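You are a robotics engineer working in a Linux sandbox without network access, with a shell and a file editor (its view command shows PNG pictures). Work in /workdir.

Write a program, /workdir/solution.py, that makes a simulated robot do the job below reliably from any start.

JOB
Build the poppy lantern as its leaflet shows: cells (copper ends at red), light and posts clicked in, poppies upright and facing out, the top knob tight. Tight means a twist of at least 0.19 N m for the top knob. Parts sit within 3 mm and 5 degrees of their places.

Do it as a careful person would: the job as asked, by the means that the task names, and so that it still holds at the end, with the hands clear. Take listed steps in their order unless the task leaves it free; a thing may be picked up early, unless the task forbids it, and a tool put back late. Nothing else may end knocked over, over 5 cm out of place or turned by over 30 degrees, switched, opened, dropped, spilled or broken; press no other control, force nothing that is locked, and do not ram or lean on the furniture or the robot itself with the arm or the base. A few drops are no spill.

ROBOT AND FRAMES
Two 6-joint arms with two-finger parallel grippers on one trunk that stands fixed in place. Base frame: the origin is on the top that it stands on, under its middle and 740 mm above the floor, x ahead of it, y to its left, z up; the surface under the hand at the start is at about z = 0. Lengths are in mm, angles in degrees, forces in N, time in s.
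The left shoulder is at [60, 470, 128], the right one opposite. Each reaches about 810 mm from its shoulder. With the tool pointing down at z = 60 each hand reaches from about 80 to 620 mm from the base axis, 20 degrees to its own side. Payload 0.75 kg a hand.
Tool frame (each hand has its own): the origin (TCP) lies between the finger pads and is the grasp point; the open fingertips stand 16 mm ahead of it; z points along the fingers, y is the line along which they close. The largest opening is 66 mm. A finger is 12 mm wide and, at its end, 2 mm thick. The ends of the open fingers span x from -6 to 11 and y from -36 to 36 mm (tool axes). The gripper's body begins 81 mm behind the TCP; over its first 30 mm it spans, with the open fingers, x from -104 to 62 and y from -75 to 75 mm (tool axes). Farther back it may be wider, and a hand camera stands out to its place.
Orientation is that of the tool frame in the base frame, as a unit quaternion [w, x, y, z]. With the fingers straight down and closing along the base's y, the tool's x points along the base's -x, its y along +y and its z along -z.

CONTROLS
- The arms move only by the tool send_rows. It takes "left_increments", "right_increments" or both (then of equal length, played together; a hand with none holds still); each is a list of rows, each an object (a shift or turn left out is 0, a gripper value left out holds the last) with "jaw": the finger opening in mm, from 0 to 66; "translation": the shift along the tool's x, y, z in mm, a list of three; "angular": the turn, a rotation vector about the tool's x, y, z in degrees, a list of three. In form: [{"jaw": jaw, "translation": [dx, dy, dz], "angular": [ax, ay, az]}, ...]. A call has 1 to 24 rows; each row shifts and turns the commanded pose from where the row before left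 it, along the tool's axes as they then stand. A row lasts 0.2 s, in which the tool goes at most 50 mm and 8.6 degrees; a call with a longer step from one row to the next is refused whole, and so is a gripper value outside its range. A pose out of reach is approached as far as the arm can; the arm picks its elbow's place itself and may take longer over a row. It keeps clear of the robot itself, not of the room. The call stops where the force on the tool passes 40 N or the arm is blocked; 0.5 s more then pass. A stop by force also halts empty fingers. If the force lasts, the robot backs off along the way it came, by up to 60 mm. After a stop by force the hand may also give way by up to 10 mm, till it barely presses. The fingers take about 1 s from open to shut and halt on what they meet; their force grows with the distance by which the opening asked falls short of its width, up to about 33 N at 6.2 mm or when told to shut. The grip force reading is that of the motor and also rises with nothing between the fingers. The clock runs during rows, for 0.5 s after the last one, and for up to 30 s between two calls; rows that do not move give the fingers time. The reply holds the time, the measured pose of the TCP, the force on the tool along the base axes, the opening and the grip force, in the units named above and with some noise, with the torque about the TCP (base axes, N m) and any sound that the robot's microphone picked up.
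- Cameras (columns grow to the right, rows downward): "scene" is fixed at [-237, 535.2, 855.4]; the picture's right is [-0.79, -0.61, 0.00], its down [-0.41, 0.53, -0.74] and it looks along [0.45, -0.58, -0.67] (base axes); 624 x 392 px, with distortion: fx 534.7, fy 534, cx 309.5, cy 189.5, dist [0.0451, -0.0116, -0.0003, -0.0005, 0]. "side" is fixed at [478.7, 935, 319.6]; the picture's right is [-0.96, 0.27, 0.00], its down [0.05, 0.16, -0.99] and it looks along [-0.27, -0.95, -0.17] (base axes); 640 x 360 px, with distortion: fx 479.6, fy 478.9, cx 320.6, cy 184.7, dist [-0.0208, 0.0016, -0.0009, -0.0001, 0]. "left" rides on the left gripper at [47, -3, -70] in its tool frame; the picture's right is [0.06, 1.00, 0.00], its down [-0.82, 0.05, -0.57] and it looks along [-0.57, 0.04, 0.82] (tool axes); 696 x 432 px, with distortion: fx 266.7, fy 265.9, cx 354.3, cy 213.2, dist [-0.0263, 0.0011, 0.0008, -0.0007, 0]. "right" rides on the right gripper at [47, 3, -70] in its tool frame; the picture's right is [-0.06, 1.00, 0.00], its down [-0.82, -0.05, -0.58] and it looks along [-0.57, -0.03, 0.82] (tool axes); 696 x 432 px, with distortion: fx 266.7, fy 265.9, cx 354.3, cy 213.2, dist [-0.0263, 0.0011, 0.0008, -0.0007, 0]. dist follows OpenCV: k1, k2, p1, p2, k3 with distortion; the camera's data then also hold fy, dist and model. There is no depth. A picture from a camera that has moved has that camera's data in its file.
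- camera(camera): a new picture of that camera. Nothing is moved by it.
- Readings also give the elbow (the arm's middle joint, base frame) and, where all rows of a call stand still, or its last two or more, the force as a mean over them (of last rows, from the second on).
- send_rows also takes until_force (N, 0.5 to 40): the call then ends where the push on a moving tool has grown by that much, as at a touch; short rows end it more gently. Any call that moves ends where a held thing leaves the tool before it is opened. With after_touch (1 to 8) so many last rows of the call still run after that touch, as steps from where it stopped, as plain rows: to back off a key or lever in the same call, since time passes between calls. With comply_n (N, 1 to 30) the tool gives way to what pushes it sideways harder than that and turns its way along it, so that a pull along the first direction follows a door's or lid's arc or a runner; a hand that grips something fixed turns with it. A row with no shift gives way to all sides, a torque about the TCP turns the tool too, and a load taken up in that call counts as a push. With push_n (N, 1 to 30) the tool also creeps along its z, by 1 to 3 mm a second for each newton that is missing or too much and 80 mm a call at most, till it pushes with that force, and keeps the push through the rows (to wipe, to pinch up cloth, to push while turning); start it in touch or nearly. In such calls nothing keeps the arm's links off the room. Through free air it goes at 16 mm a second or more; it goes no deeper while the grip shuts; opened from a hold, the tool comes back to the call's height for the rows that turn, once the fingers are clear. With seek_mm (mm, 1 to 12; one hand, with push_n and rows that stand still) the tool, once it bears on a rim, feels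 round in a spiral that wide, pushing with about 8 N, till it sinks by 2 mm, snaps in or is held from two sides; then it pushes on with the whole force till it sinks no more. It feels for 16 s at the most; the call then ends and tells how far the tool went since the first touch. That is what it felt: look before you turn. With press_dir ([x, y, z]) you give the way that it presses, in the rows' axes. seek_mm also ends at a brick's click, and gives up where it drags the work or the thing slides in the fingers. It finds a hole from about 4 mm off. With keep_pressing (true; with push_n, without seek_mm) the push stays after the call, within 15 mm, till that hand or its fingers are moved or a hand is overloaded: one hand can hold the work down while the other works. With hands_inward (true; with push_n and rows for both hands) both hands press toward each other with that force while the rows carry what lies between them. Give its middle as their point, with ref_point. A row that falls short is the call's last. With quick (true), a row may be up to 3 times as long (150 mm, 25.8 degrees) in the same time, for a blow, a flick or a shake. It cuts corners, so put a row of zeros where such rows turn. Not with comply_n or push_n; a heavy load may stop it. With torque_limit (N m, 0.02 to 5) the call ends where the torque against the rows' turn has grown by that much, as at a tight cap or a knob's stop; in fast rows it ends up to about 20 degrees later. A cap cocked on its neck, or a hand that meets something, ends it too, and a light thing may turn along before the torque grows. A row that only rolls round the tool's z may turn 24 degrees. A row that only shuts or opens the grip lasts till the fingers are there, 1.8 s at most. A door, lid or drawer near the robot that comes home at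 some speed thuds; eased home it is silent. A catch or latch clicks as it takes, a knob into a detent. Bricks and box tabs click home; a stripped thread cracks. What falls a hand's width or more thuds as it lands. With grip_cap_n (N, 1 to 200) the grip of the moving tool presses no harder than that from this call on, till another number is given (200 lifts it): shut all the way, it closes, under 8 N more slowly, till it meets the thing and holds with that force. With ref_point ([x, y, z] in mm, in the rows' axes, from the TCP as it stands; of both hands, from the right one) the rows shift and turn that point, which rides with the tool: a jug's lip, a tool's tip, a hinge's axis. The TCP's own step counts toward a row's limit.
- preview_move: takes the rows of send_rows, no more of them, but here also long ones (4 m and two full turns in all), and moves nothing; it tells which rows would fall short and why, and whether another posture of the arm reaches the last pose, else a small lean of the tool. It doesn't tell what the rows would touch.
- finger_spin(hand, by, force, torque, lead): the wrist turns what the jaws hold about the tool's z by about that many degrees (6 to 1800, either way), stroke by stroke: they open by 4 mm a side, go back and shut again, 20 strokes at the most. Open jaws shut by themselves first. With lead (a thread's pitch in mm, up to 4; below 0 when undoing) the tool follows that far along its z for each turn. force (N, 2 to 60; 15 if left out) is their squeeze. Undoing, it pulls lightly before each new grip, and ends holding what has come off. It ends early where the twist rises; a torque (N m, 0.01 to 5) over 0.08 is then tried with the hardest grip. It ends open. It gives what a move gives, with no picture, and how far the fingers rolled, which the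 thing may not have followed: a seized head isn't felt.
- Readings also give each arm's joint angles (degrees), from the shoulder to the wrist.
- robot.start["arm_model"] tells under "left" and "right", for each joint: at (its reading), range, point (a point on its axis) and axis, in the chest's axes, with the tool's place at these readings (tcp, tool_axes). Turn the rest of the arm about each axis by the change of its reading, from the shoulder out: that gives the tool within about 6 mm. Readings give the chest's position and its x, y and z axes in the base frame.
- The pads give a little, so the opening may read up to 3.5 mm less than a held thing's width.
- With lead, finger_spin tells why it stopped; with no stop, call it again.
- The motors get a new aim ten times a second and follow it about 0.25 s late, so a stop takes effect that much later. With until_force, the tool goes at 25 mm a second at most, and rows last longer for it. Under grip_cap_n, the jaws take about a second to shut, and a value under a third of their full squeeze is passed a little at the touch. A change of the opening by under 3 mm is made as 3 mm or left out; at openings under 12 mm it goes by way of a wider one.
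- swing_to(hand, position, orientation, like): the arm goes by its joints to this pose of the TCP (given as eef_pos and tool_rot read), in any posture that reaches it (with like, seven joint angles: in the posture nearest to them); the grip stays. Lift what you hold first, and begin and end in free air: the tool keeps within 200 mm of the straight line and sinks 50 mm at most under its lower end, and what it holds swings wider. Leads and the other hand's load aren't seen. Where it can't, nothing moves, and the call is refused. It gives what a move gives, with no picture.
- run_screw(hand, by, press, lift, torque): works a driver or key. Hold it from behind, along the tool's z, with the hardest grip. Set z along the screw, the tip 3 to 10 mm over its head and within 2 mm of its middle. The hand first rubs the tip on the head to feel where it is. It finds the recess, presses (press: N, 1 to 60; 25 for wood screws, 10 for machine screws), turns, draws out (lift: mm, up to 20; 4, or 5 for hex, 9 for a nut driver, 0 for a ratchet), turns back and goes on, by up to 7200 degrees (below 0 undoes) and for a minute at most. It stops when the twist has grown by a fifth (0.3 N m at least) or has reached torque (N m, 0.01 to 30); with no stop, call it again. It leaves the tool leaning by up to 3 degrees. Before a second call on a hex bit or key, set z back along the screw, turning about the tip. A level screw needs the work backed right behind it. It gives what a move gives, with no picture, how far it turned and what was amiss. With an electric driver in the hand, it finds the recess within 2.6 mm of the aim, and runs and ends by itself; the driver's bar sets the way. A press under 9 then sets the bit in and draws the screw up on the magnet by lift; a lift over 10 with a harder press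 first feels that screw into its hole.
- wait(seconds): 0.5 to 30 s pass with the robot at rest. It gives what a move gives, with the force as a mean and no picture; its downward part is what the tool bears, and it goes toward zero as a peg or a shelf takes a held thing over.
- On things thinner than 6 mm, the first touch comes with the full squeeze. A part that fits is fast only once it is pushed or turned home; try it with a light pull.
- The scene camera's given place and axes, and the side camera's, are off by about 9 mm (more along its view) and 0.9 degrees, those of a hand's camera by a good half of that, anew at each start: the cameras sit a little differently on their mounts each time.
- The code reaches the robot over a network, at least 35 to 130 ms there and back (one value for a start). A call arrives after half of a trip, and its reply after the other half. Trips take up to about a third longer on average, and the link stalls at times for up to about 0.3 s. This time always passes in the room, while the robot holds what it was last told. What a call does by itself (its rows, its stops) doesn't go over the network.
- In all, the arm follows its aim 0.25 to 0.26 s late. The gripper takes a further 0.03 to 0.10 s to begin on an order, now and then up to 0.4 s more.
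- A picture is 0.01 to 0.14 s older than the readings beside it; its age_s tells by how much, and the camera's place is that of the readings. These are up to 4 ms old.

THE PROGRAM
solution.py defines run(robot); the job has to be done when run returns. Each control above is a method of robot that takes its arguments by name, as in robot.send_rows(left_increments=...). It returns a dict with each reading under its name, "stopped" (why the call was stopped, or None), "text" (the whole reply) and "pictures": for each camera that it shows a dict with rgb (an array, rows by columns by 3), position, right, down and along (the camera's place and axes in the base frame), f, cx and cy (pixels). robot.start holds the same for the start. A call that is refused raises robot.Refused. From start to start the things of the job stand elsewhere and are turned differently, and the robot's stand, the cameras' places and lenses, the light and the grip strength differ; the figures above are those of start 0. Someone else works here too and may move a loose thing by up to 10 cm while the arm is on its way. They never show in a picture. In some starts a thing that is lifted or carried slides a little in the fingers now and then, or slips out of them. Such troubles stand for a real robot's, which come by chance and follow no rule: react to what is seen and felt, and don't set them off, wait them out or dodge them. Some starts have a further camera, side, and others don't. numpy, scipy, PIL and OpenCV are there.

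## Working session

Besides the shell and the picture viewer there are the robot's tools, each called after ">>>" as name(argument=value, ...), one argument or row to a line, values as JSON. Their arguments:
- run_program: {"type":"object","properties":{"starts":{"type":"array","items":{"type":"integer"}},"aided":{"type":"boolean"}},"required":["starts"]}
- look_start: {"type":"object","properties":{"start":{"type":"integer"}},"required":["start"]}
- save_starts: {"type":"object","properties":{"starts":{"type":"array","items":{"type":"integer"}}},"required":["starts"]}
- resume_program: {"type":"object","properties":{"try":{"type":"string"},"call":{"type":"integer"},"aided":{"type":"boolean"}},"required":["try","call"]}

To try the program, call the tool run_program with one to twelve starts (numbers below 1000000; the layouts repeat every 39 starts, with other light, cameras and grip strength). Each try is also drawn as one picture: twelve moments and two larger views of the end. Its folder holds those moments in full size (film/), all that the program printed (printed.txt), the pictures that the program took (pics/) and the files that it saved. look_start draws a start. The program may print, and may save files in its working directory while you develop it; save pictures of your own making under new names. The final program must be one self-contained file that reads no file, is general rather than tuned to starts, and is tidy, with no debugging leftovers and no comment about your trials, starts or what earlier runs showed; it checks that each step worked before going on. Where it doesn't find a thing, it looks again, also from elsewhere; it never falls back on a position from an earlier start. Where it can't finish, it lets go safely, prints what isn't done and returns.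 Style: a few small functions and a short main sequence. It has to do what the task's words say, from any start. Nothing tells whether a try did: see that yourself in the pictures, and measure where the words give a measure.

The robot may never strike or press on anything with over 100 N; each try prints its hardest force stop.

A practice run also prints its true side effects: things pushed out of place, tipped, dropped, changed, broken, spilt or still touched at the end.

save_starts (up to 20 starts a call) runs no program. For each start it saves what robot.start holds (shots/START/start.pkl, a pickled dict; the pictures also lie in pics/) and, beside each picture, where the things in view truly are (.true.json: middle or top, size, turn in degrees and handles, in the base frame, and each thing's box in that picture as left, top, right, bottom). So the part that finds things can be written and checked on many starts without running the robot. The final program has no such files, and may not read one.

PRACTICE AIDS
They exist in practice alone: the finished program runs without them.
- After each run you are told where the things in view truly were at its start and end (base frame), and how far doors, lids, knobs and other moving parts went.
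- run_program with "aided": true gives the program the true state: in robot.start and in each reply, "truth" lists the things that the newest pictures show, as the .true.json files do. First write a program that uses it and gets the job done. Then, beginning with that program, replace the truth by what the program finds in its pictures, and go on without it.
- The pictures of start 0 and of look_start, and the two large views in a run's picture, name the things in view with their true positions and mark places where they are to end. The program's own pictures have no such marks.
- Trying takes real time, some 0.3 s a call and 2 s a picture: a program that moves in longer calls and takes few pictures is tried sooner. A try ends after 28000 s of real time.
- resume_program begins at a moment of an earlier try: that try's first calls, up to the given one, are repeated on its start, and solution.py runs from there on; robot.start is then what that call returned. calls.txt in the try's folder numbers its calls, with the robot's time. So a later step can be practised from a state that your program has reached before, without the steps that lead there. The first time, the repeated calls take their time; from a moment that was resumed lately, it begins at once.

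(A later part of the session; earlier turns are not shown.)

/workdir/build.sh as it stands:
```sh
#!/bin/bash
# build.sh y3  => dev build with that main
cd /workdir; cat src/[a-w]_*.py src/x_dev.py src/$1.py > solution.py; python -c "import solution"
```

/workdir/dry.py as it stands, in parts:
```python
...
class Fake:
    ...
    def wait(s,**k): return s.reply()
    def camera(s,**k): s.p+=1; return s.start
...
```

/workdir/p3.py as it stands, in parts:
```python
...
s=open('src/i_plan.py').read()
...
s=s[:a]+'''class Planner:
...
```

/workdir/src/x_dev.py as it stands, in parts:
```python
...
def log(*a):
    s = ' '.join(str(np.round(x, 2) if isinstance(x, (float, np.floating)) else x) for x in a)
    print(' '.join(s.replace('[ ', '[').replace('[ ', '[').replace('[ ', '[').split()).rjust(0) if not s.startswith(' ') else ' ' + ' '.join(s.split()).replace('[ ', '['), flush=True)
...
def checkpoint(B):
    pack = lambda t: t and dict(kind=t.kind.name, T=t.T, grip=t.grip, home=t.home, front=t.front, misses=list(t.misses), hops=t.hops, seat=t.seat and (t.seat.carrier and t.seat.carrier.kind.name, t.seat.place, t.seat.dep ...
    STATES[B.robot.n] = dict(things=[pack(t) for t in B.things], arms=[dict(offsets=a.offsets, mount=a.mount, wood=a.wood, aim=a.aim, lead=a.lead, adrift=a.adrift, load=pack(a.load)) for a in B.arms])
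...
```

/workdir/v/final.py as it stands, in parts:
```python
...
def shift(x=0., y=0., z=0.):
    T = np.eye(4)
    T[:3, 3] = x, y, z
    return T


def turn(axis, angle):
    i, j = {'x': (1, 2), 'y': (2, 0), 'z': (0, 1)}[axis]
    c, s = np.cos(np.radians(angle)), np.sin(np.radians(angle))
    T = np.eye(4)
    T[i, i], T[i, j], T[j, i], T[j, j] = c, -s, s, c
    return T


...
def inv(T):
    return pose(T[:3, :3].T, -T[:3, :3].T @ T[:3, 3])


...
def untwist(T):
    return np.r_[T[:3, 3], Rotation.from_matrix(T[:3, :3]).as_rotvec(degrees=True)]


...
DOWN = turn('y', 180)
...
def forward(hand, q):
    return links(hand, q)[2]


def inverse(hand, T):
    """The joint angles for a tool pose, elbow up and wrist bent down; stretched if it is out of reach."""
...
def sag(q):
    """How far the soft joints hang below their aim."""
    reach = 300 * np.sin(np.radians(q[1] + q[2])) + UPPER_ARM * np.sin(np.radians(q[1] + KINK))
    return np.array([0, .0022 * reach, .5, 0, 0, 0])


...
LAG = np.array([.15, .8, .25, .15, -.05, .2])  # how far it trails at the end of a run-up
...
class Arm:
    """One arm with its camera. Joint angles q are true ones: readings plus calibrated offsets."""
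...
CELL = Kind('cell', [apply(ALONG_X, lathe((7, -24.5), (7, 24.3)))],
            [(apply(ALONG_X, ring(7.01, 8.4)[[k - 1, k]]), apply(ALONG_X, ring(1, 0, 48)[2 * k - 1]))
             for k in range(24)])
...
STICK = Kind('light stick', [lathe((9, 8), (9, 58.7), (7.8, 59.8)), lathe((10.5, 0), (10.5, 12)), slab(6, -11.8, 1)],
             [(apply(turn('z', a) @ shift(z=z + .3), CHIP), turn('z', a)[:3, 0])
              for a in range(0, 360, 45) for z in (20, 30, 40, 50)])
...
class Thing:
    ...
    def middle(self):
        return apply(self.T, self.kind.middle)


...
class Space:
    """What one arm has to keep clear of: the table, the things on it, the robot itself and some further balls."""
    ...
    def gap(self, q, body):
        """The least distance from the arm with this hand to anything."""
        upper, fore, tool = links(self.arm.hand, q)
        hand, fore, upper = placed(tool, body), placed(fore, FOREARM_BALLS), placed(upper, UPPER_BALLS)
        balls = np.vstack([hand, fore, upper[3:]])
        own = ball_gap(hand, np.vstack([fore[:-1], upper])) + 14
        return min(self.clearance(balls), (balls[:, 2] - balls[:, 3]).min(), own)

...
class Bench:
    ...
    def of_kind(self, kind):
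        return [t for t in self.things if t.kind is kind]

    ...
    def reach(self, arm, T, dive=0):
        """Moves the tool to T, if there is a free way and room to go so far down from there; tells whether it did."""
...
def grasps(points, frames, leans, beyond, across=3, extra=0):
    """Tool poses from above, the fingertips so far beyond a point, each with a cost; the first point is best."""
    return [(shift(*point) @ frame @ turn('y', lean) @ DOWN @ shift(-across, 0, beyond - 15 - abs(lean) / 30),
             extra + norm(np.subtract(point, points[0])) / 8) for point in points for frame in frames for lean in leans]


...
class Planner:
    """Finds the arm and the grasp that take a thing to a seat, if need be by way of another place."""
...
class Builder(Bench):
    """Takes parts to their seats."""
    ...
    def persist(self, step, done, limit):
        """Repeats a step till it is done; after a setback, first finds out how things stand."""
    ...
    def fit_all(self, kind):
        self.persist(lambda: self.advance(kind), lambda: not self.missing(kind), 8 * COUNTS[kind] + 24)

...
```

View /workdir/runs/043_start203/film.png

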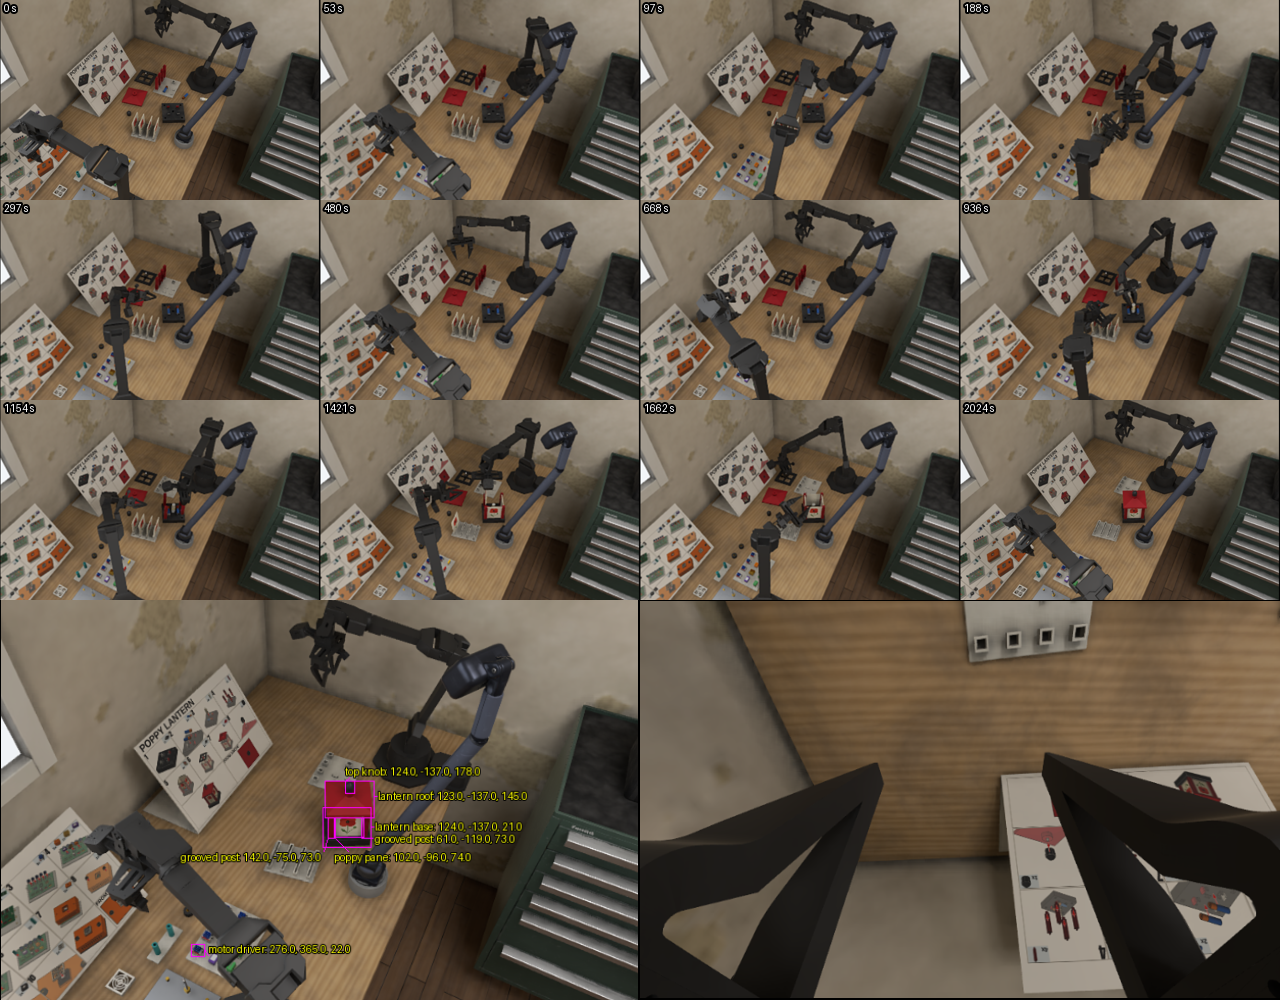

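```bash
cd /workdir && cat mont.py | head -20; P=runs/043_start203/pics; ls $P | grep png | sort -n | awk -F_ '$1>=160 && $1<=420' | tr '\n' ' '; python mont.py v/a.png 3 0.6 0 $P/161_right.png $P/164_right.png $P/199_right.png $P/231_right.png $P/234_right.png $P/268_right.png $P/272_right.png $P/308_right.png; grep -n -i -E "stick|Setback|CALL" runs/042_start47/printed.txt | head -60 | cut -c1-250
```

```text
import sys
from PIL import Image, ImageDraw
# usage: mont.py out cols scale rot files...
out,cols,scale,rot=sys.argv[1],int(sys.argv[2]),float(sys.argv[3]),int(sys.argv[4])
ims=[]
for f in sys.argv[5:]:
    im=Image.open(f).convert('RGB').rotate(rot)
    im=im.resize((int(im.width*scale),int(im.height*scale)),Image.LANCZOS)
    ImageDraw.Draw(im).text((3,3),f.split('/')[-1],fill=(255,255,0))
    ims.append(im)
w=max(i.width for i in ims);h=max(i.height for i in ims)
W=Image.new('RGB',(w*cols,h*((len(ims)+cols-1)//cols)))
for i,im in enumerate(ims): W.paste(im,((i%cols)*w,(i//cols)*h))
W.save(out)
161_right.png 164_right.png 181_right.png 183_right.png 186_right.png 188_right.png 192_left.png 194_left.png 199_right.png 213_right.png 215_right.png 218_right.png 220_right.png 224_left.png 226_left.png 231_right.png 234_right.png 250_right.png 252_right.png 255_right.png 257_right.png 261_left.png 263_left.png 268_right.png 272_right.png 286_right.png 288_right.png 290_right.png 293_right.png 297_left.png 301_left.png 308_right.png 322_right.png 324_right.png 326_right.png 328_right.png 334_left.png 336_left.png 340_right.png 354_right.png 356_right.png 358_right.png 360_right.png 365_left.png 368_left.png 371_right.png 374_right.png 389_right.png 391_right.png 393_right.png 395_right.png 400_left.png 402_left.png 407_right.png 410_right.png 414_right.png 29: find light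 stick 1.0 0.46 [11.77 -309.33 9.08]
30: find light stick 0.69 0.45 [174.29 224.49 11. ]
64: find light stick 1.0 0.65 [13.59 -314.91 8.29]
65: find light stick 0.55 0.35 [165.47 274.67 16.18]
85:light stick [-9.45 -321.57 9.2 ] -116.64 [-0.96 -0.28 -0.03] 1.35
86:PICK cell right lean 2.17 True call 83
99:PLACE lean 4.18 True call 95
113: CALL 110 send_rows None snap
116:PICK cell right lean 22.09 True call 113
127:PLACE lean 6.39 True call 124
141: CALL 138 send_rows None snap
144:PICK light stick right lean 16.76 True call 141
145: locate light stick 0.72 187.65 [0.82 -1.1 -2.61 -0.2 -0.05 1.86]
148: locate light stick 0.71 378.38 [-0.05 -0.04 -0.06 -0.02 0.28 0.09]
149: CALL 148 send_rows None row 4 (row 4: the arm would meet the robot's body; short by 5.0 mm and 0.0 degrees)
150:Setback: the right arm could not follow.
161: find light stick 0.76 0.33 [190.55 282.34 10.68]
162: seat light stick base 0.29 285.54
180:Setback: a light stick was not found.
193: find light stick 1.09 0.5 [-41.92 -339.88 10.59]
211:light stick [-20.51 -329.04 10.55] 117.32 [0.89 0.45 -0. ] 0.0
212:PICK light stick right lean 46.78 True call 197
213: locate light stick 0.41 166.9 [-0.27 0.01 4.13 0.69 -3.82 -0.39]
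216:Setback: the light stick is not where it was.
227: find light stick 1.08 0.67 [16.13 -315.21 10.7 ]
228: find light stick 0.67 0.48 [173.07 284.03 13.32]
246:light stick [-6.91 -321.88 9.88] -123.98 [-0.96 -0.28 -0.03] 1.74
247:PICK light stick right lean 34.63 True call 226
248: locate light stick 0.72 193.34 [-0.16 0.13 0.14 -0.12 0.14 2.48]
252: locate light stick 0.7 392.68 [0.24 -0.1 -0.1 0.1 -0.67 0.12]
259:PLACE lean 59.13 True call 238
273: CALL 253 send_rows stopped in row 2 (right hand): it sank and bears again, or iasured one [0.5, 0.4, -8.2] snap
276:PICK post right lean 0.66 True call 256
291:PLACE lean 0.86 True call 270
305: CALL 286 send_rows stopped in row 2 (right hand): it sank and bears again, or iasured one [0.3, 1.0, -2.1] snap
308:PICK post right lean 0.45 True call 289
322:PLACE lean 0.24 True call 301
338: CALL 319 send_rows stopped in row 2 (right hand): it sank and bears again, or iasured one [0.0, 0.3, -1.3] snap
341:PICK post right lean 0.38 True call 322
354:PLACE lean 0.79 True call 333
368: CALL 348 send_rows stopped in row 2 (right hand): it sank and bears again, or iasured one [0.4, 0.3, -1.7] snap
371:PICK post right lean 0.53 True call 351
385:PLACE lean 0.74 True call 363
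408: CALL 386 send_rows None snap
411:PICK pane right lean 2.97 True call 389
426:PLACE lean 0.23 True call 401
457:PICK pane right lean 2.92 True call 431
472:PLACE lean 1.0 True call 443
502:PICK pane right lean 2.4 True call 472
517:PLACE lean 1.02 True call 485
547:PICK pane right lean 2.18 True call 514
562:PLACE lean 0.94 True call 526
599:PICK top frame right lean 0.14 True call 562
608:PLACE lean 0.59 True call 572
609: CALL 573 send_rows stopped in row 6 (right hand): the held thing left the tool;
610:Setback: the right arm could not follow.
630:PICK top frame right lean 0.26 True call 598
639:PLACE lean 0.48 True call 608
659:PICK roof right lean 0.2 True call 627
670:PLACE lean 0.62 True call 639
```

View /workdir/v/a.png

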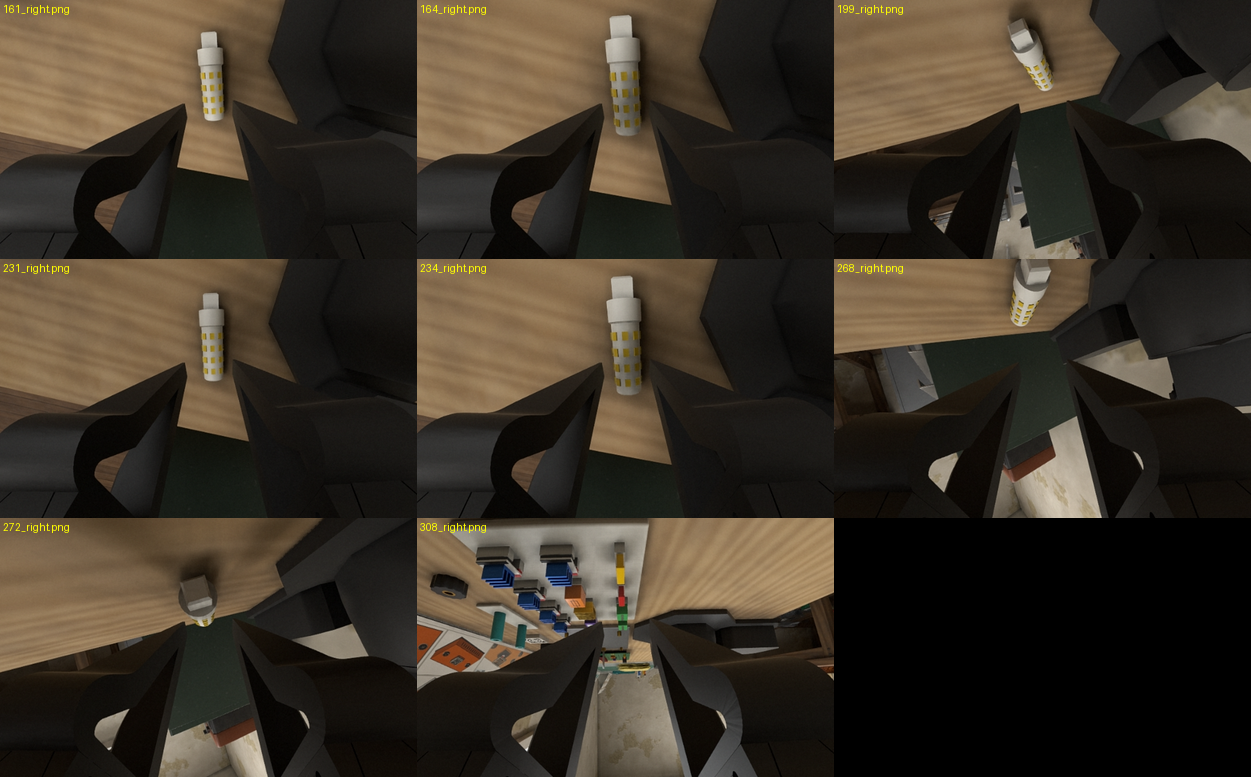

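```bash
cd /workdir && for r in runs/02[4-9]_* runs/03*_* runs/04*_*; do awk -v r=$r '/^PICK/{k=$2" "$3} /left the tool|slipped out|thud/{print r, k, ":", substr($0,1,130)}' $r/printed.txt; done | sed 's#runs/##' | head -40; ls -d runs/02[4-9]_* runs/03*_* runs/04*_* | wc -l; cat runs/03[6-7]_*/printed.txt runs/04[1-3]_*/printed.txt | grep Setback | sort | uniq -c | sort -rn
```

```text
026_start6 roof right :  CALL 517 send_rows stopped in row 8 (right hand): the held thing left the tool;
027_start12 knob right :  CALL 729 send_rows None thud
035_start10 pane left :  CALL 510 send_rows None thud
039_start24 post right : Setback: the post has slipped out.
039_start24 post right : Setback: the post has slipped out.
040_start24 post right : Setback: the post has slipped out.
040_start24 post right : Setback: the post has slipped out.
041_start40 roof right :  CALL 525 send_rows stopped in row 8 (right hand): the held thing left the tool;
042_start47 top frame :  CALL 573 send_rows stopped in row 6 (right hand): the held thing left the tool;
90
      8 Setback: no grasp takes the light stick on.
      7 Setback: the light stick is not where it was.
      6 Setback: the right arm could not follow.
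      4 Setback: the pane is not where it was.
      2 Setback: the knob is not where it was.
      2 Setback: the cell is not where it was.
      2 Setback: a light stick was not found.
      1 Setback: the roof is not where it was.
      1 Setback: the fingers missed the top frame.
      1 Setback: something holds the right arm back.
      1 Setback: a knob was not found.
```

```bash
cd /workdir && grep -n wait runs/043_start206/calls.txt; n=$(grep wait runs/043_start206/calls.txt | head -1 | cut -d' ' -f1); sed -n "$((n-22)),$((n+3))p" runs/043_start206/calls.txt | tr '\n' ';'; P=runs/043_start206/pics; echo; ls $P | grep png | sort -n | tr '\n' ' '
```

```text
84:84 188.8 s wait
86:86 192.3 s wait
62 124.1 s send_rows;63 124.2 s camera;64 126.7 s send_rows;65 126.9 s camera;66 129.8 s send_rows;67 129.9 s camera;68 132.0 s send_rows;69 132.1 s camera;70 159.8 s send_rows;71 165.3 s send_rows;72 166.1 s send_rows;73 166.1 s camera;74 167.8 s send_rows;75 170.3 s send_rows;76 170.4 s camera;77 172.3 s send_rows;78 174.3 s send_rows;79 176.2 s send_rows;80 176.3 s camera;81 183.4 s send_rows;82 184.7 s send_rows;83 187.3 s send_rows;84 188.8 s wait;85 190.8 s send_rows;86 192.3 s wait;87 193.7 s send_rows;
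000_left.png 000_right.png 000_scene.png 000_side.png 010_right.png 012_right.png 014_right.png 017_right.png 021_right.png 023_right.png 026_right.png 028_right.png 030_right.png 033_right.png 035_right.png 039_right.png 043_right.png 045_right.png 048_right.png 055_left.png 057_left.png 061_left.png 067_left.png 069_left.png 072_left.png 074_left.png 080_left.png 082_left.png 084_left.png 087_left.png 092_right.png 096_right.png 100_right.png 116_right.png 118_right.png 120_right.png 125_left.png 127_left.png 144_right.png 148_right.png 152_right.png 157_left.png 158_right.png 179_right.png 185_right.png 190_right.png 196_left.png 197_right.png 221_right.png 224_right.png 228_right.png 233_left.png 234_right.png 253_right.png 256_right.png 262_right.png 268_left.png 269_right.png 285_right.png 290_right.png 295_right.png 299_left.png 300_right.png 319_right.png 324_right.png 329_right.png 335_left.png 336_right.png 351_right.png 354_right.png 359_right.png 365_left.png 366_right.png 385_right.png 389_right.png 394_right.png 399_left.png 400_right.png 426_left.png 427_right.png 432_left.png 436_left.png 441_left.png 447_right.png 448_left.png 475_right.png 476_left.png 479_left.png 484_left.png 489_left.png 495_right.png 496_left.png 530_right.png 531_left.png 536_right.png 539_right.png 544_right.png 549_left.png 550_right.png 577_left.png 578_right.png 583_left.png 587_left.png 593_left.png 597_right.png 598_left.png 624_right.png 625_left.png 628_right.png 631_right.png 635_right.png 642_left.png 643_right.png 658_left.png 659_right.png 662_right.png 665_right.png 669_right.png 674_left.png 675_right.png 692_left.png 693_right.png 696_left.png 702_left.png 706_left.png 712_right.png 713_left.png 723_left.png 730_left.png 740_right.png 743_right.png 878_right.png 
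```

```bash
cd /workdir && P=runs/043_start206/pics; ls runs/043_start206/film; python mont.py v/a.png 3 0.6 0 $P/092_right.png $P/096_right.png $P/100_right.png $P/116_right.png $P/144_right.png $P/148_right.png runs/043_start206/film/02* runs/043_start206/film/03* runs/043_start206/film/04*
```

```text
00_0s.png
01_40s.png
02_99s.png
03_170s.png
04_260s.png
05_362s.png
06_555s.png
07_766s.png
08_952s.png
09_1115s.png
10_1370s.png
11_1550s.png
```

View /workdir/v/a.png

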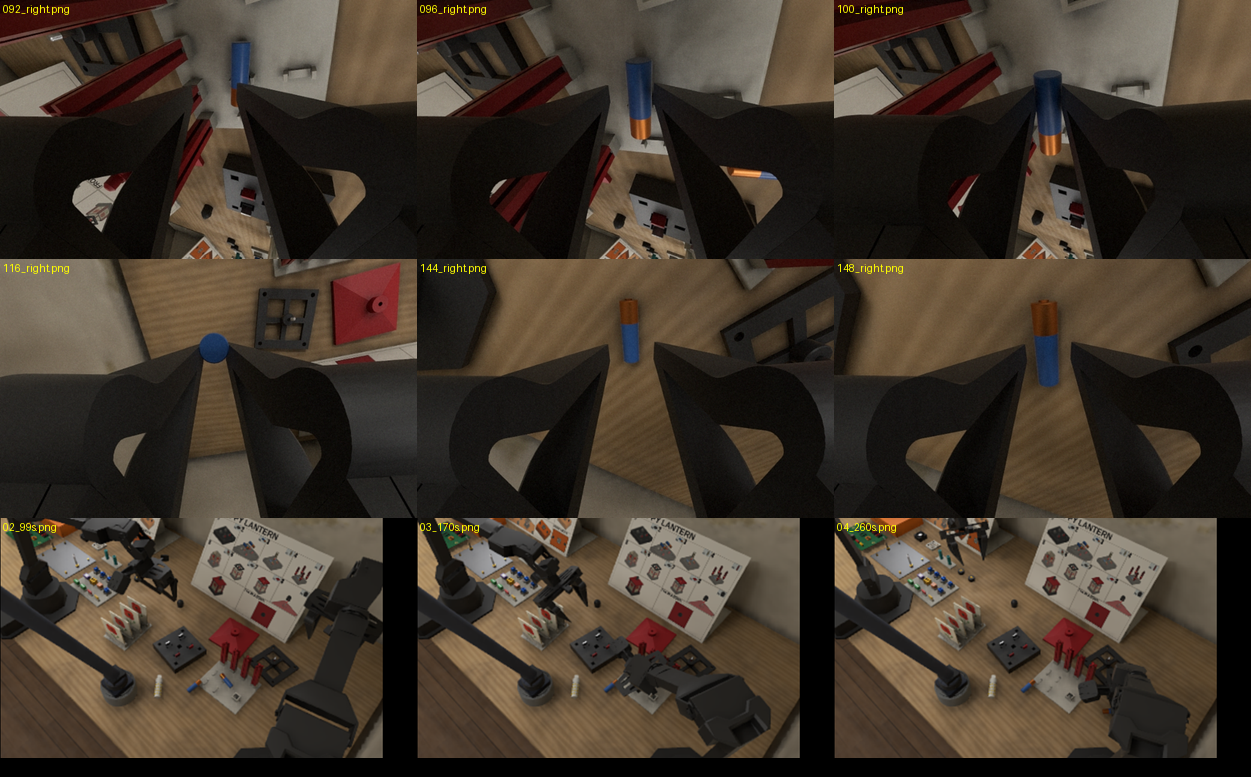

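```bash
cd /workdir && cat final.py; grep -n "log(\|keep(" src/b_arm.py src/h_bench.py src/j_build.py src/i_plan.py | cut -c1-220; cat src/e3.txt; cat t80.py
```

```text
import glob,re,ast,sys,collections
text=''.join(open(f).read() for f in sorted(glob.glob('/workdir/src/[a-w]_*.py')))
text=''.join(l for l in text.splitlines(True) if not l.rstrip().endswith('#dev'))
text=re.sub(r'\n{4,}','\n\n\n',text).strip()+'\n'
out=sys.argv[1] if len(sys.argv)>1 else '/workdir/v/final.py'
open(out,'w').write(text)
tree=ast.parse(text)
print(len(text.splitlines()),'lines; long:',[(i+1,len(l)) for i,l in enumerate(text.splitlines()) if len(l)>120])
words=collections.Counter(re.findall(r'[A-Za-z_]\w*',re.sub(r'""".*?"""|#[^\n]*','',text,flags=re.S)))
loads=collections.Counter([n.id for n in ast.walk(tree) if isinstance(n,ast.Name) and isinstance(n.ctx,ast.Load)]+[n.attr for n in ast.walk(tree) if isinstance(n,ast.Attribute) and isinstance(n.ctx,ast.Load)])
defs=[n.name for n in ast.walk(tree) if isinstance(n,(ast.FunctionDef,ast.ClassDef))]+[n.id for n in ast.walk(tree) if isinstance(n,ast.Name) and isinstance(n.ctx,ast.Store)]+[n.attr for n in ast.walk(tree) if isinstance(n,ast.Attribute) and isinstance(n.ctx,ast.Store)]
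print('never read:',sorted({d for d in defs if not loads[d]}))
for f in ast.walk(tree):
    if isinstance(f,ast.FunctionDef):
        L={n.id for n in ast.walk(f) if isinstance(n,ast.Name) and isinstance(n.ctx,ast.Load)}
        S={n.id for n in ast.walk(f) if isinstance(n,ast.Name) and isinstance(n.ctx,ast.Store)}|{a.arg for a in f.args.args}
        if S-L-{'_'}: print(f.name,'unused',S-L-{'_'})
print('dev words:',[w for w in('log','keep','checkpoint','truth','pickle','open','traceback') if re.search(r'(?<![.\w])'+w+r'\(',text)])
src/b_arm.py:133:            log('   settle', miss, q - self.q)  #dev
src/h_bench.py:179:        log('  locate', thing.kind.name, fit.score, fit.seen, untwist(inv(thing.T) @ fit.T))  #dev
src/h_bench.py:184:                log('  wide', wide.score, wide.seen, untwist(inv(thing.T) @ wide.T))  #dev
src/h_bench.py:205:            log('  seat', kind.name, seat.carrier.kind.name, fit.score, fit.seen)  #dev
src/h_bench.py:246:        for t in self.things: log(t.kind.name, t.middle, heading(t.T[:2, 0]), t.T[:3, 2], facing(t, views, self.besides(t))) if not t.home else 0  #dev
src/h_bench.py:247:        keep('stock', views, self.things)  #dev
src/j_build.py:44:    log('  grip', fit.score, fit.seen, untwist(inv(tool @ thing.grip) @ fit.T))  #dev
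src/j_build.py:48:        if wide.merit > 1.1 * fit.merit: log('  slid?', wide.score, wide.seen, untwist(inv(tool @ thing.grip) @ wide.T))  #dev
src/j_build.py:65:        log('  hook', gap, along, *state(arm, T))  #dev
src/j_build.py:75:        log('  z', z, *state(arm, T))  #dev
src/j_build.py:90:            log('  seek', *state(arm, T), sank)  #dev
src/j_build.py:109:    log('  open', *state(arm, T))  #dev
src/j_build.py:118:            if arm.torque > .1: log('  roll', arm.q[5], arm.goal[5] - arm.q[5], arm.torque, arm.width, arm.support)  #dev
src/j_build.py:125:        log('  stroke', arm.T[:3, 3], arm.width, arm.support)  #dev
src/j_build.py:135:            keep('lost', views, [thing])  #dev
src/j_build.py:150:        if thing.kind in (CELL, PANE, STICK): log('  facing', facing(thing, views, self.besides(thing)))  #dev
src/j_build.py:156:        keep('pick', views + [arm.view], [thing])  #dev
src/j_build.py:163:            log('  down', *state(arm, T))  #dev
src/j_build.py:165:            log('  shut', *state(arm, T))  #dev
src/j_build.py:177:            log('  right', *state(arm, T))  #dev
src/j_build.py:179:        log('  up', *state(arm, shift(z=seat.depth + 30) @ T))  #dev
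src/j_build.py:191:        log('  along', along.score, along.seen)  #dev
src/j_build.py:203:        log('  fine', fit.score, fit.seen, untwist(inv(views[-1].tool @ thing.grip) @ fit.T))  #dev
src/j_build.py:207:            if thing.kind in (CELL, PANE, STICK): log('  facing', facing(thing, views, self.blockers(thing)))  #dev
src/j_build.py:209:        keep('grip', views, [Thing(thing.kind, fit.T)])  #dev
src/j_build.py:233:        keep('sight', views, [carrier, *self.riders(carrier)])  #dev
src/j_build.py:242:        log('  watched', fit.score, fit.seen, untwist(inv(thing.T) @ fit.T))  #dev
src/j_build.py:251:        log('  roof', fit.score, fit.seen, untwist(inv(roof.T) @ fit.T), arm.height(fit.T))  #dev
src/j_build.py:252:        keep('roof', [arm.view], [Thing(ROOF, fit.T)])  #dev
src/j_build.py:260:            log('  pull', z, *state(arm, T))  #dev
src/j_build.py:275:            log('REPLAN')  #dev
src/j_build.py:284:        log('BLOCKED')  #dev
src/j_build.py:285:        keep('blocked', [self.other(arm).look(), arm.look()], [Thing(thing.kind, arm.T @ thing.grip), seat.carrier])  #dev
src/j_build.py:313:        log('  placed', 1, 1, untwist(inv(thing.seat.T) @ thing.T))  #dev
src/j_build.py:314:        keep('placed', views, [thing, *self.of_kind(BASE)])  #dev
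src/j_build.py:327:            log('PICK', thing.kind.name, arm.hand, 'lean', np.degrees(np.arccos(-(thing.T @ G)[2, 2])), seat in seats, 'call', self.robot.n)  #dev
src/j_build.py:329:        elif log('PLACE lean', np.degrees(np.arccos(-(seat.T @ twin @ inv(thing.grip))[2, 2])), seat in seats, 'call', self.robot.n): pass  #dev
src/j_build.py:343:        log('PICK', 'tighten', arm.hand, 'lean', 0, True, 'call', self.robot.n)  #dev
src/j_build.py:349:            log('  shut', *state(arm, T))  #dev
src/j_build.py:355:            log('KNOB', untwist(inv(knob.seat.T) @ knob.T))  #dev
DROPS = {POST: [.55, 0, 0, .9, 0, 0, 0, .7]}
_glide = Arm.glide
def glide(self, way, speed=30):
    if self.load and speed == 30 and DROPS.get(self.load.kind):
        f = DROPS[self.load.kind].pop(0)
        if f:
            way = [self.goal, *way]; q = way[-2] + f * (way[-1] - way[-2])
            _glide(self, way[1:-1] + [q], speed); log('DROP at', self.T[:3, 3]); self.jaw(self.width + 8); self.jaw(0); way = way[-1:]
    _glide(self, way, speed)
Arm.glide = glide
_fit_all = Builder.fit_all
def fit_all(self, kind):
    if kind is PANE: raise Trouble('enough')
    _fit_all(self, kind)
Builder.fit_all = fit_all
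from dev import *
import sys
def bench(k):
    st=pickle.load(open(f'shots/{k}/start.pkl','rb')); B=Builder(Rb(st)); B.things=from_truth({str(i):[t] for i,t in enumerate(true_things(k)) if "centre" in t})+[Thing(WALL,shift(y=-580)),Thing(BEYOND,np.eye(4))]
    xm=max(t.middle[0]+(65 if t.kind in(ROOF,FRAME) else 15) for t in B.things if t.kind in(ROOF,FRAME,KNOB)); 
    B.things.append(Thing(LEAFLET,shift(max(490,xm+5),-80)@turn('y',25)))
    for t in B.of_kind(PANE):
        if t.T[0,0]>0: t.T=t.T@QUARTERS[2]
    for t in B.of_kind(CELL):
        if t.T[2,3]>8: t.T[2,3]=max(t.T[2,3],14)
    return B
def upto(B,last):
    for kind in COUNTS:
        if kind is last: break
        for t in B.of_kind(kind):
            s=B.empty_seats(kind,(BASE,),t)[0]; t.T,t.seat,t.home=s.T,s,True
if __name__=='__main__':
  for k in map(int,sys.argv[1:]):
    B=bench(k); upto(B,PANE); out=f'{k} base {B.of_kind(BASE)[0].T[:2,3].round()} panes'
    f=lambda o:'/'.join('%.0f'%min((c for (a,_),(c,_) in o.items() if a is arm),default=99) for arm in B.arms).replace('99','-')
    for t in sorted(B.of_kind(PANE),key=lambda t:t.T[0,3]):
        P=Planner(B,t); out+=' '+f(P.options(t.T,14,P.holds))
    out+=' seats'
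    for s in B.empty_seats(PANE,(BASE,)): out+=' '+f(P.options(s.T,s.depth,P.holds))
    print(out)
```

```bash
cd /workdir && grep -l preview src/* *.py; cat > src/y9.py <<'F'
_send = Arm.send
def send(self, path, jaw=None, **o):
    try: _send(self, path, jaw, **o)
    finally:
        if 80 <= self.robot.n <= 110: log('    sent', self.robot.n, len(path), path[-1], path[-1] - self.q, self.robot.last['text'][:0], self.support)
Arm.send = send
def main(robot):
    B = Builder(robot)
    B.persist(B.survey, B.surveyed, 8)
    log('offsets', B.arms[0].offsets)
    stick, = B.of_kind(STICK); arm = B.arms[0]
    if stick.middle[0] > 30:
        B.fit_all(CELL); return
    P = Planner(B, stick); space = Space(arm, [])
    B.reach(arm, shift(20, -300, 200) @ turn('z', 180) @ DOWN) or B.reach(arm, shift(20, -300, 200) @ DOWN)
    checkpoint(B)
    n = 0
    for (a, k), (cost, twin) in sorted(P.here.items(), key=lambda i: i[1][0]):
        if a is not arm: continue
        T = stick.T @ twin @ P.grasps[k]; rows = []; at = forward('right', arm.aim)
        for z in (150, 55, 0):
            q = inverse('right', shift(z=z) @ T); N = forward('right', q - arm.offsets - sag(q) + LAG); s = untwist(inv(at) @ N); at = N
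            rows.append({'translation': s[:3].tolist(), 'angular': s[3:].tolist()})
        rows[0]['jaw'] = 29
        r = robot.robot.preview_move(right_increments=rows)
        log('PV', k, cost, 'lean', np.degrees(np.arccos(-T[2, 2])), q, 'gap', space.gap(q, P.part.body), space.gap(q - arm.offsets, P.part.body), r['text'][:260] if n == 0 or 'short' in r['text'] else 'ok')
        n += 1
        if n > 40: break
F
./build.sh y9
```

```text
src/y7.py
```

>>> run_program(
  starts=[203,206],
  aided=true,
)

```text
start 203: the program ran to its end; ended at 169 s after 97 calls; force stops 0; side effects: none; picture: runs/044_start203/film.png
truly, at the start (base frame, mm): lantern base middle [124.0, -138.0, 21.0], turned -61.0 degrees; poppy pane middle [148.0, 29.0, 52.0], turned -80.0 degrees; poppy pane middle [184.0, 35.0, 52.0], turned -80.0 degrees; poppy pane middle [224.0, 42.0, 52.0], turned -80.0 degrees; poppy pane middle [259.0, 48.0, 52.0], turned -80.0 degrees; top frame middle [401.0, -332.0, 24.0], turned 93.0 degrees; lantern roof middle [381.0, -154.0, 19.0], turned 11.0 degrees; lantern cell middle [114.0, -293.0, 7.0], turned 77.0 degrees; lantern cell middle [240.0, -285.0, 17.0], turned -87.0 degrees; light stick middle [-8.0, -322.0, 10.0], turned -164.0 degrees; grooved post middle [287.0, -259.0, 65.0], turned -87.0 degrees; grooved post middle [289.0, -298.0, 65.0], turned -87.0 degrees; grooved post middle [291.0, -337.0, 65.0], turned -87.0 degrees; grooved post middle [294.0, -376.0, 65.0], turned -87.0 degrees; top knob middle [343.0, -23.0, 15.0], turned 160.0 degrees; control box leaflet middle [577.0, 500.0, 133.0], turned -90.0 degrees
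truly, at the end (base frame, mm): lantern base middle [124.0, -138.0, 21.0], turned -61.0 degrees; poppy pane middle [148.0, 29.0, 52.0], turned -80.0 degrees; poppy pane middle [184.0, 35.0, 52.0], turned -80.0 degrees; poppy pane middle [224.0, 42.0, 52.0], turned -80.0 degrees; poppy pane middle [259.0, 48.0, 52.0], turned -80.0 degrees; top frame middle [401.0, -332.0, 24.0], turned 93.0 degrees; lantern roof middle [381.0, -154.0, 19.0], turned 11.0 degrees; lantern cell middle [114.0, -293.0, 7.0], turned 77.0 degrees; lantern cell middle [240.0, -285.0, 17.0], turned -87.0 degrees; light stick middle [-8.0, -322.0, 10.0], turned -164.0 degrees; grooved post middle [287.0, -259.0, 65.0], turned -87.0 degrees; grooved post middle [289.0, -298.0, 65.0], turned -87.0 degrees; grooved post middle [291.0, -337.0, 65.0], turned -87.0 degrees; grooved post middle [294.0, -376.0, 65.0], turned -87.0 degrees; top knob middle [343.0, -23.0, 15.0], turned 160.0 degrees; panel rack middle [204.0, 38.0, 10.0], turned -80.0 degrees

start 206: the program ran to its end; ended at 382 s after 185 calls; force stops 0; side effects: none; picture: runs/044_start206/film.png
truly, at the start (base frame, mm): lantern base middle [224.0, -31.0, 21.0], turned -101.0 degrees; poppy pane middle [110.0, 151.0, 52.0], turned -85.0 degrees; poppy pane middle [146.0, 154.0, 52.0], turned -85.0 degrees; poppy pane middle [187.0, 158.0, 52.0], turned -85.0 degrees; poppy pane middle [223.0, 162.0, 52.0], turned -85.0 degrees; top frame middle [382.0, -285.0, 24.0], turned -103.0 degrees; lantern roof middle [387.0, -127.0, 19.0], turned 93.0 degrees; lantern cell middle [157.0, -155.0, 11.0], turned -8.0 degrees; lantern cell middle [233.0, -215.0, 17.0], turned 79.0 degrees; light stick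 middle [84.0, -77.0, 10.0], turned -140.0 degrees; grooved post middle [280.0, -166.0, 65.0], turned -90.0 degrees; grooved post middle [280.0, -205.0, 65.0], turned -90.0 degrees; grooved post middle [280.0, -244.0, 65.0], turned -90.0 degrees; grooved post middle [280.0, -283.0, 65.0], turned -90.0 degrees; top knob middle [373.0, 108.0, 15.0], turned 164.0 degrees; lantern leaflet middle [575.0, -56.0, 133.0], turned -90.0 degrees
truly, at the end (base frame, mm): lantern base middle [225.0, -27.0, 21.0], turned -101.0 degrees; poppy pane middle [110.0, 151.0, 52.0], turned -85.0 degrees; poppy pane middle [146.0, 154.0, 52.0], turned -85.0 degrees; poppy pane middle [187.0, 158.0, 52.0], turned -85.0 degrees; poppy pane middle [223.0, 162.0, 52.0], turned -85.0 degrees; top frame middle [382.0, -285.0, 24.0], turned -103.0 degrees; lantern roof middle [387.0, -127.0, 19.0], turned 93.0 degrees; lantern cell middle [250.0, -32.0, 37.0], turned -101.0 degrees; lantern cell middle [199.0, -22.0, 37.0], turned -100.0 degrees; light stick middle [84.0, -77.0, 10.0], turned -140.0 degrees; grooved post middle [280.0, -164.0, 65.0], turned -90.0 degrees; grooved post middle [280.0, -203.0, 65.0], turned -90.0 degrees; grooved post middle [280.0, -242.0, 65.0], turned -90.0 degrees; grooved post middle [281.0, -281.0, 65.0], turned -90.0 degrees; top knob middle [373.0, 108.0, 15.0], turned 164.0 degrees; parts stand middle [235.0, -223.0, 10.0], turned -90.0 degrees
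```

```bash
cd /workdir && grep -E "^PV|offsets|^light" runs/044_start203/printed.txt | cut -c1-300; grep -n -E "PICK|PLACE|Setback|sent|settle" runs/044_start206/printed.txt | head -40 | cut -c1-200
```

```text
light stick [-7.08 -321.66 9.2 ] -133.18 [-0.96 -0.28 -0.03] 2.33
offsets [0.48 0.56 -0.29 0.08 -0.37 0.59]
PV 1 0.78 lean 16.53 [137.46 -13.54 151.48 -17.91 52.23 133.62] gap 1.88 2.19 right hand would fall short: row 3 (row 3: the arm would meet the robot's body; short by 46.0 mm and 0.0 degrees; no clear posture reaches the last pose from here; it does with the tool turned by [-14.0, -4.0, -4.0] degree
PV 0 1.09 lean 1.53 [121.35 -19.68 154.73 -2.08 45.37 106.68] gap 0.44 -0.1 right hand would fall short: row 3 (row 3: the arm would meet the robot's body; short by 55.0 mm and 0.0 degrees; no clear posture reaches the last pose from here; it does with the tool turned by [-14.0, -4.0, 0.0] degrees a
PV 55 1.28 lean 16.53 [139.49 -12.66 150.7 -17.42 52.54 135.29] gap 1.66 2.77 right hand would fall short: row 3 (row 3: the arm would meet the robot's body; short by 38.0 mm and 0.0 degrees; no clear posture reaches the last pose from here; it does with the tool turned by [-14.0, -4.0, -4.0] degree
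PV 11 1.39 lean 16.53 [138.93 -12.58 151.05 -17.67 52.02 -44.99] gap 0.17 1.27 right hand would fall short: row 3 (row 3: the arm would meet the robot's body; short by 46.0 mm and 0.0 degrees; no clear posture reaches the last pose from here; it does with the tool turned by [-7.0, -13.0, -3.0] degre
PV 9 1.56 lean 1.53 [123.31 -19.28 154.45 -2.06 45.3 -71.36] gap 0.03 0.13 right hand would fall short: row 3 (row 3: the arm would meet the robot's body; short by 53.0 mm and 0.0 degrees; no clear posture reaches the last pose from here; it does with the tool turned by [-7.0, -13.0, 0.0] degrees ab
PV 65 2.12 lean 16.53 [140.9 -11.68 150.24 -17.18 52.33 -43.39] gap -0.05 1.1 right hand would fall short: row 3 (row 3: the arm would meet the robot's body; short by 34.0 mm and 0.0 degrees; no clear posture reaches the last pose from here; it does with the tool turned by [-7.0, -13.0, -3.0] degree
PV 63 2.15 lean 1.53 [125.87 -18.67 154.02 -2.04 45.19 -68.82] gap -0.02 -0.24 right hand would fall short: row 3 (row 3: the arm would meet the robot's body; short by 48.0 mm and 0.0 degrees; no clear posture reaches the last pose from here; it does with the tool turned by [-7.0, -13.0, 0.0] degree
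PV 54 2.36 lean 1.53 [123.96 -19.13 154.35 -2.06 45.27 109.28] gap -0.11 -0.09 right hand would fall short: row 3 (row 3: the arm would meet the robot's body; short by 50.0 mm and 0.0 degrees; no clear posture reaches the last pose from here; it does with the tool turned by [-14.0, -4.0, 0.0] degree
PV 45 2.69 lean 14.08 [119.32 -8.35 145.97 2.06 56.37 -77.97] gap -0.86 0.3 ok
PV 36 2.78 lean 14.08 [117.78 -8.61 146.21 1.61 56.43 100.78] gap -0.89 0.27 ok
PV 109 2.79 lean 16.53 [134.25 -14.79 152.54 -18.64 51.73 130.94] gap 0.17 -0.15 right hand would fall short: row 3 (row 3: the arm would meet the robot's body; short by 54.0 mm and 0.0 degrees; no clear posture reaches the last pose from here; it does with the tool turned by [-14.0, -4.0, -4.0] deg
PV 153 2.95 lean 14.08 [116.21 -8.84 146.41 1.15 56.49 -80.48] gap -0.54 0.6 ok
PV 144 3.04 lean 14.08 [114.63 -9.05 146.58 0.69 56.54 98.24] gap -0.57 0.57 ok
PV 117 3.27 lean 1.53 [119.34 -20.05 154.97 -2.1 45.45 -75.31] gap -0.65 -1.15 right hand would fall short: row 2, 3 (row 2: the arm would meet the robot's body; short by 4.0 mm and 0.0 degrees; no clear posture reaches the last pose from here; it does with the tool turned by [-14.0, -26.0, 0.0] deg
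PV 119 3.37 lean 16.53 [135.82 -13.86 152.17 -18.41 51.53 -47.56] gap -0.37 -0.47 right hand would fall short: row 3 (row 3: the arm would meet the robot's body; short by 56.0 mm and 0.0 degrees; no clear posture reaches the last pose from here; it does with the tool turned by [-7.0, -13.0, -3.0] de
PV 146 3.59 lean 19.3 [99.95 -8.41 147.56 14.31 56.94 76.33] gap -0.77 0.4 right hand would fall short: row 3 (row 3: the arm would meet the robot's body; short by 23.0 mm and 0.0 degrees; no clear posture reaches the last pose from here; it does with the tool turned by [-14.0, -3.0, 3.0] degrees ab
PV 155 3.84 lean 21.57 [129.72 -4.73 144.3 -11.06 60.3 -60.9 ] gap -0.93 0.44 ok
PV 148 4.51 lean 31.42 [86.3 -3.21 147.49 25.58 61.1 56.55] gap -0.97 0.53 right hand would fall short: row 3 (row 3: the arm would meet the robot's body; short by 41.0 mm and 0.0 degrees; no clear posture reaches the last pose from here; it does with the tool turned by [-13.0, -2.0, 7.0] degrees ab
PV 243 5.79 lean 29.04 [108.99 2.26 137.54 0.05 69.23 -86.77] gap 0.18 1.94 ok
PV 240 5.84 lean 29.04 [107.69 2.2 137.58 -0.62 69.25 92.33] gap 0.15 1.94 ok
PV 242 6.34 lean 31.63 [95.66 3.22 137.71 9.01 69.9 78.38] gap -0.1 1.71 ok
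PV 245 6.74 lean 33.11 [120.8 4.42 136.95 -9.35 70.91 -73.22] gap -0.32 1.55 ok
PV 244 6.75 lean 31.63 [96.93 2.96 137.7 9.69 70.03 -100.73] gap -0.33 1.43 ok
PV 255 6.84 lean 29.04 [111.36 2.43 137.4 1.28 69.19 -85.14] gap -0.11 1.65 ok
PV 252 6.9 lean 29.04 [110.07 2.33 137.49 0.61 69.22 93.97] gap -0.14 1.65 ok
PV 241 7.27 lean 33.11 [119.57 4.05 137.02 -10.03 71.08 105.93] gap -0.61 1.27 ok
PV 254 7.49 lean 31.63 [98.01 3.01 138.09 10.31 69.48 79.91] gap -0.4 1.4 ok
PV 257 7.85 lean 33.11 [123.03 4.9 136.34 -8.07 71.25 -71.78] gap -0.61 1.28 ok
PV 256 7.89 lean 31.63 [99.29 2.79 138.03 10.99 69.6 -99.19] gap -0.63 1.12 ok
PV 253 8.38 lean 33.11 [121.83 4.5 136.46 -8.75 71.42 107.39] gap -0.9 0.99 ok
50:PICK cell right lean 22.63 False call 69
53: settle [0.97 -1.04 0.48] [-0.27 -0.22 0.15 -0.01 -0.1 -0.05]
54: settle [-0.08 0.74 0.89] [0.16 -0.08 -0.08 -0.13 0.1 0.07]
62:PLACE lean 9.47 True call 80
63: sent 81 18 [-16.26 -19.11 95.81 0. 103.3 -16.26] [0.06 -0.18 -0.42 0.01 0.32 0.39] -4.7
64: sent 83 37 [65.57 22.2 87.47 2.37 61.11 165.96] [-0.18 0.67 0.46 0.34 -0.21 -0.04] 4.4
65: sent 85 25 [-38.49 48.61 54.62 -61.34 100.58 -91.8 ] [0.03 0.91 0.28 -0.08 -0.14 0.06] 4.3
72: sent 88 3 [65.35 24.09 86.83 1.63 61.71 164.93] [-0.14 0.64 -0.22 -0.07 -0.08 -0.21] -1.6
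73: sent 89 10 [65.75 25.74 87.28 2.35 60.91 165.59] [0.24 0.61 0.58 0.06 -0.31 0.51] 3.3
74: settle [-0.71 -0.45 -0.12] [0.09 -0.19 0.33 -0.09 -0.26 0.31]
75: sent 90 10 [65.81 25.62 87.5 2.29 60.73 165.8 ] [0.17 0.56 0.45 0.06 -0.2 0.09] 2.0
76: settle [0.51 0.05 1.08] [-0.03 -0.11 -0.03 -0.03 0.03 -0.32]
77: sent 91 10 [65.79 25.57 87.49 2.28 60.74 165.67] [0.16 0.73 0.25 0.09 0.14 0.27] 3.3
78: settle [0.04 -0.32 0.19] [-0.03 0.1 -0.21 0.01 0.35 -0.01]
79: sent 92 4 [65.79 26.13 88.12 2.3 59.56 165.62] [0.17 0.62 0.54 0.18 -0.19 0.2 ] 4.0
80: sent 93 3 [65.86 26.51 87.48 2.29 59.81 165.7 ] [0.26 0.84 -0.16 0.09 0.18 0.33] 1.2
82: sent 94 3 [65.92 26.91 86.81 2.27 60.08 165.78] [0.22 0.67 -0.26 0.03 0.09 0.33] 0.1
84: sent 95 3 [65.95 27.08 86.53 2.27 60.19 165.81] [0.25 0.84 -0.54 0.02 0.2 0.37] -0.6
86: sent 96 3 [65.95 27.31 86.77 2.28 59.72 165.79] [0.24 0.97 -0.35 0.1 -0.28 0.15] 4.0
88: sent 97 3 [65.95 27.53 87.01 2.29 59.25 165.77] [0.24 0.99 -0.02 0.11 -0.62 0.22] 9.2
90: sent 98 3 [65.95 27.77 87.24 2.3 58.79 165.75] [0.25 1.21 0.21 0.11 -1.08 0.21] 14.8
92: sent 99 3 [65.95 28.01 87.47 2.31 58.33 165.73] [0.2 1.54 0.23 0.14 -0.9 0.21] 18.9
94: sent 100 3 [65.95 28.25 87.69 2.32 57.87 165.71] [0.2 1.78 0.45 0.15 -1.36 0.18] 21.4
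96: sent 101 3 [65.95 28.49 87.9 2.33 57.41 165.68] [0.23 2.1 0.49 0.1 -1.57 0.21] 25.2
98: sent 102 3 [65.95 28.74 88.11 2.34 56.95 165.66] [0.24 2.43 0.56 0.06 -1.81 0.23] 30.8
100: sent 103 6 [65.95 27.61 87.08 2.29 59.11 165.76] [0.26 1.26 -0.38 0.06 0.14 0.33] 7.1
102: sent 106 9 [65.95 23.76 83.25 2.17 65.38 166.01] [0.18 -0.99 -0.25 -0.11 -0.02 0.29] -7.3
103:PLACE lean 14.41 False call 106
104: sent 108 25 [-16.26 -19.11 95.81 0. 103.3 -16.26] [-0.24 -0.38 0.44 0.08 -0.2 -0.13] 5.7
105: sent 109 7 [54.19 40.31 63.72 9.45 64.62 140.23] [-0.06 0.52 0.22 0.3 -0.56 -0.42] -1.1
106: sent 110 4 [53.94 41.06 65.63 9.14 61.69 139.19] [-0.18 0.71 0.44 -0.22 -0.14 -0.27] 3.9
107: settle [-0.44 0.13 -0.23] [-0.04 0.03 -0. 0.27 0.04 -0.22]
116:PICK cell right lean 0.0 True call 120
119: settle [0.38 0.72 0.28] [-0.02 0.02 -0.11 0.06 -0.12 0.32]
120: settle [-0.88 -0.32 -0.93] [0.02 0.25 -0.29 0.1 0.41 -0.31]
121: settle [0.96 1.14 2.34] [-0.02 -0.13 -0.21 0. -0.1 -0.25]
122: settle [0.39 0.01 1.69] [-0.03 -0.09 -0.16 -0.02 0.17 -0.34]
130:PLACE lean 7.95 True call 134
137: settle [0.09 -0.88 -0.7 ] [-0.01 0.13 -0.05 -0.07 0.24 -0.23]
138: settle [-0.33 0.19 0.58] [0.06 -0.21 0.23 -0.03 -0.26 0.01]
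```

```bash
cd /workdir && cat > solution.py <<'F'
def run(robot):
    print(robot.start['text'][:1500])
    for c in 'scene', 'right', 'left': robot.camera(camera=c)
    print(robot.wait(seconds=2)['text'][:900])
F
```

```text
(no output)
```

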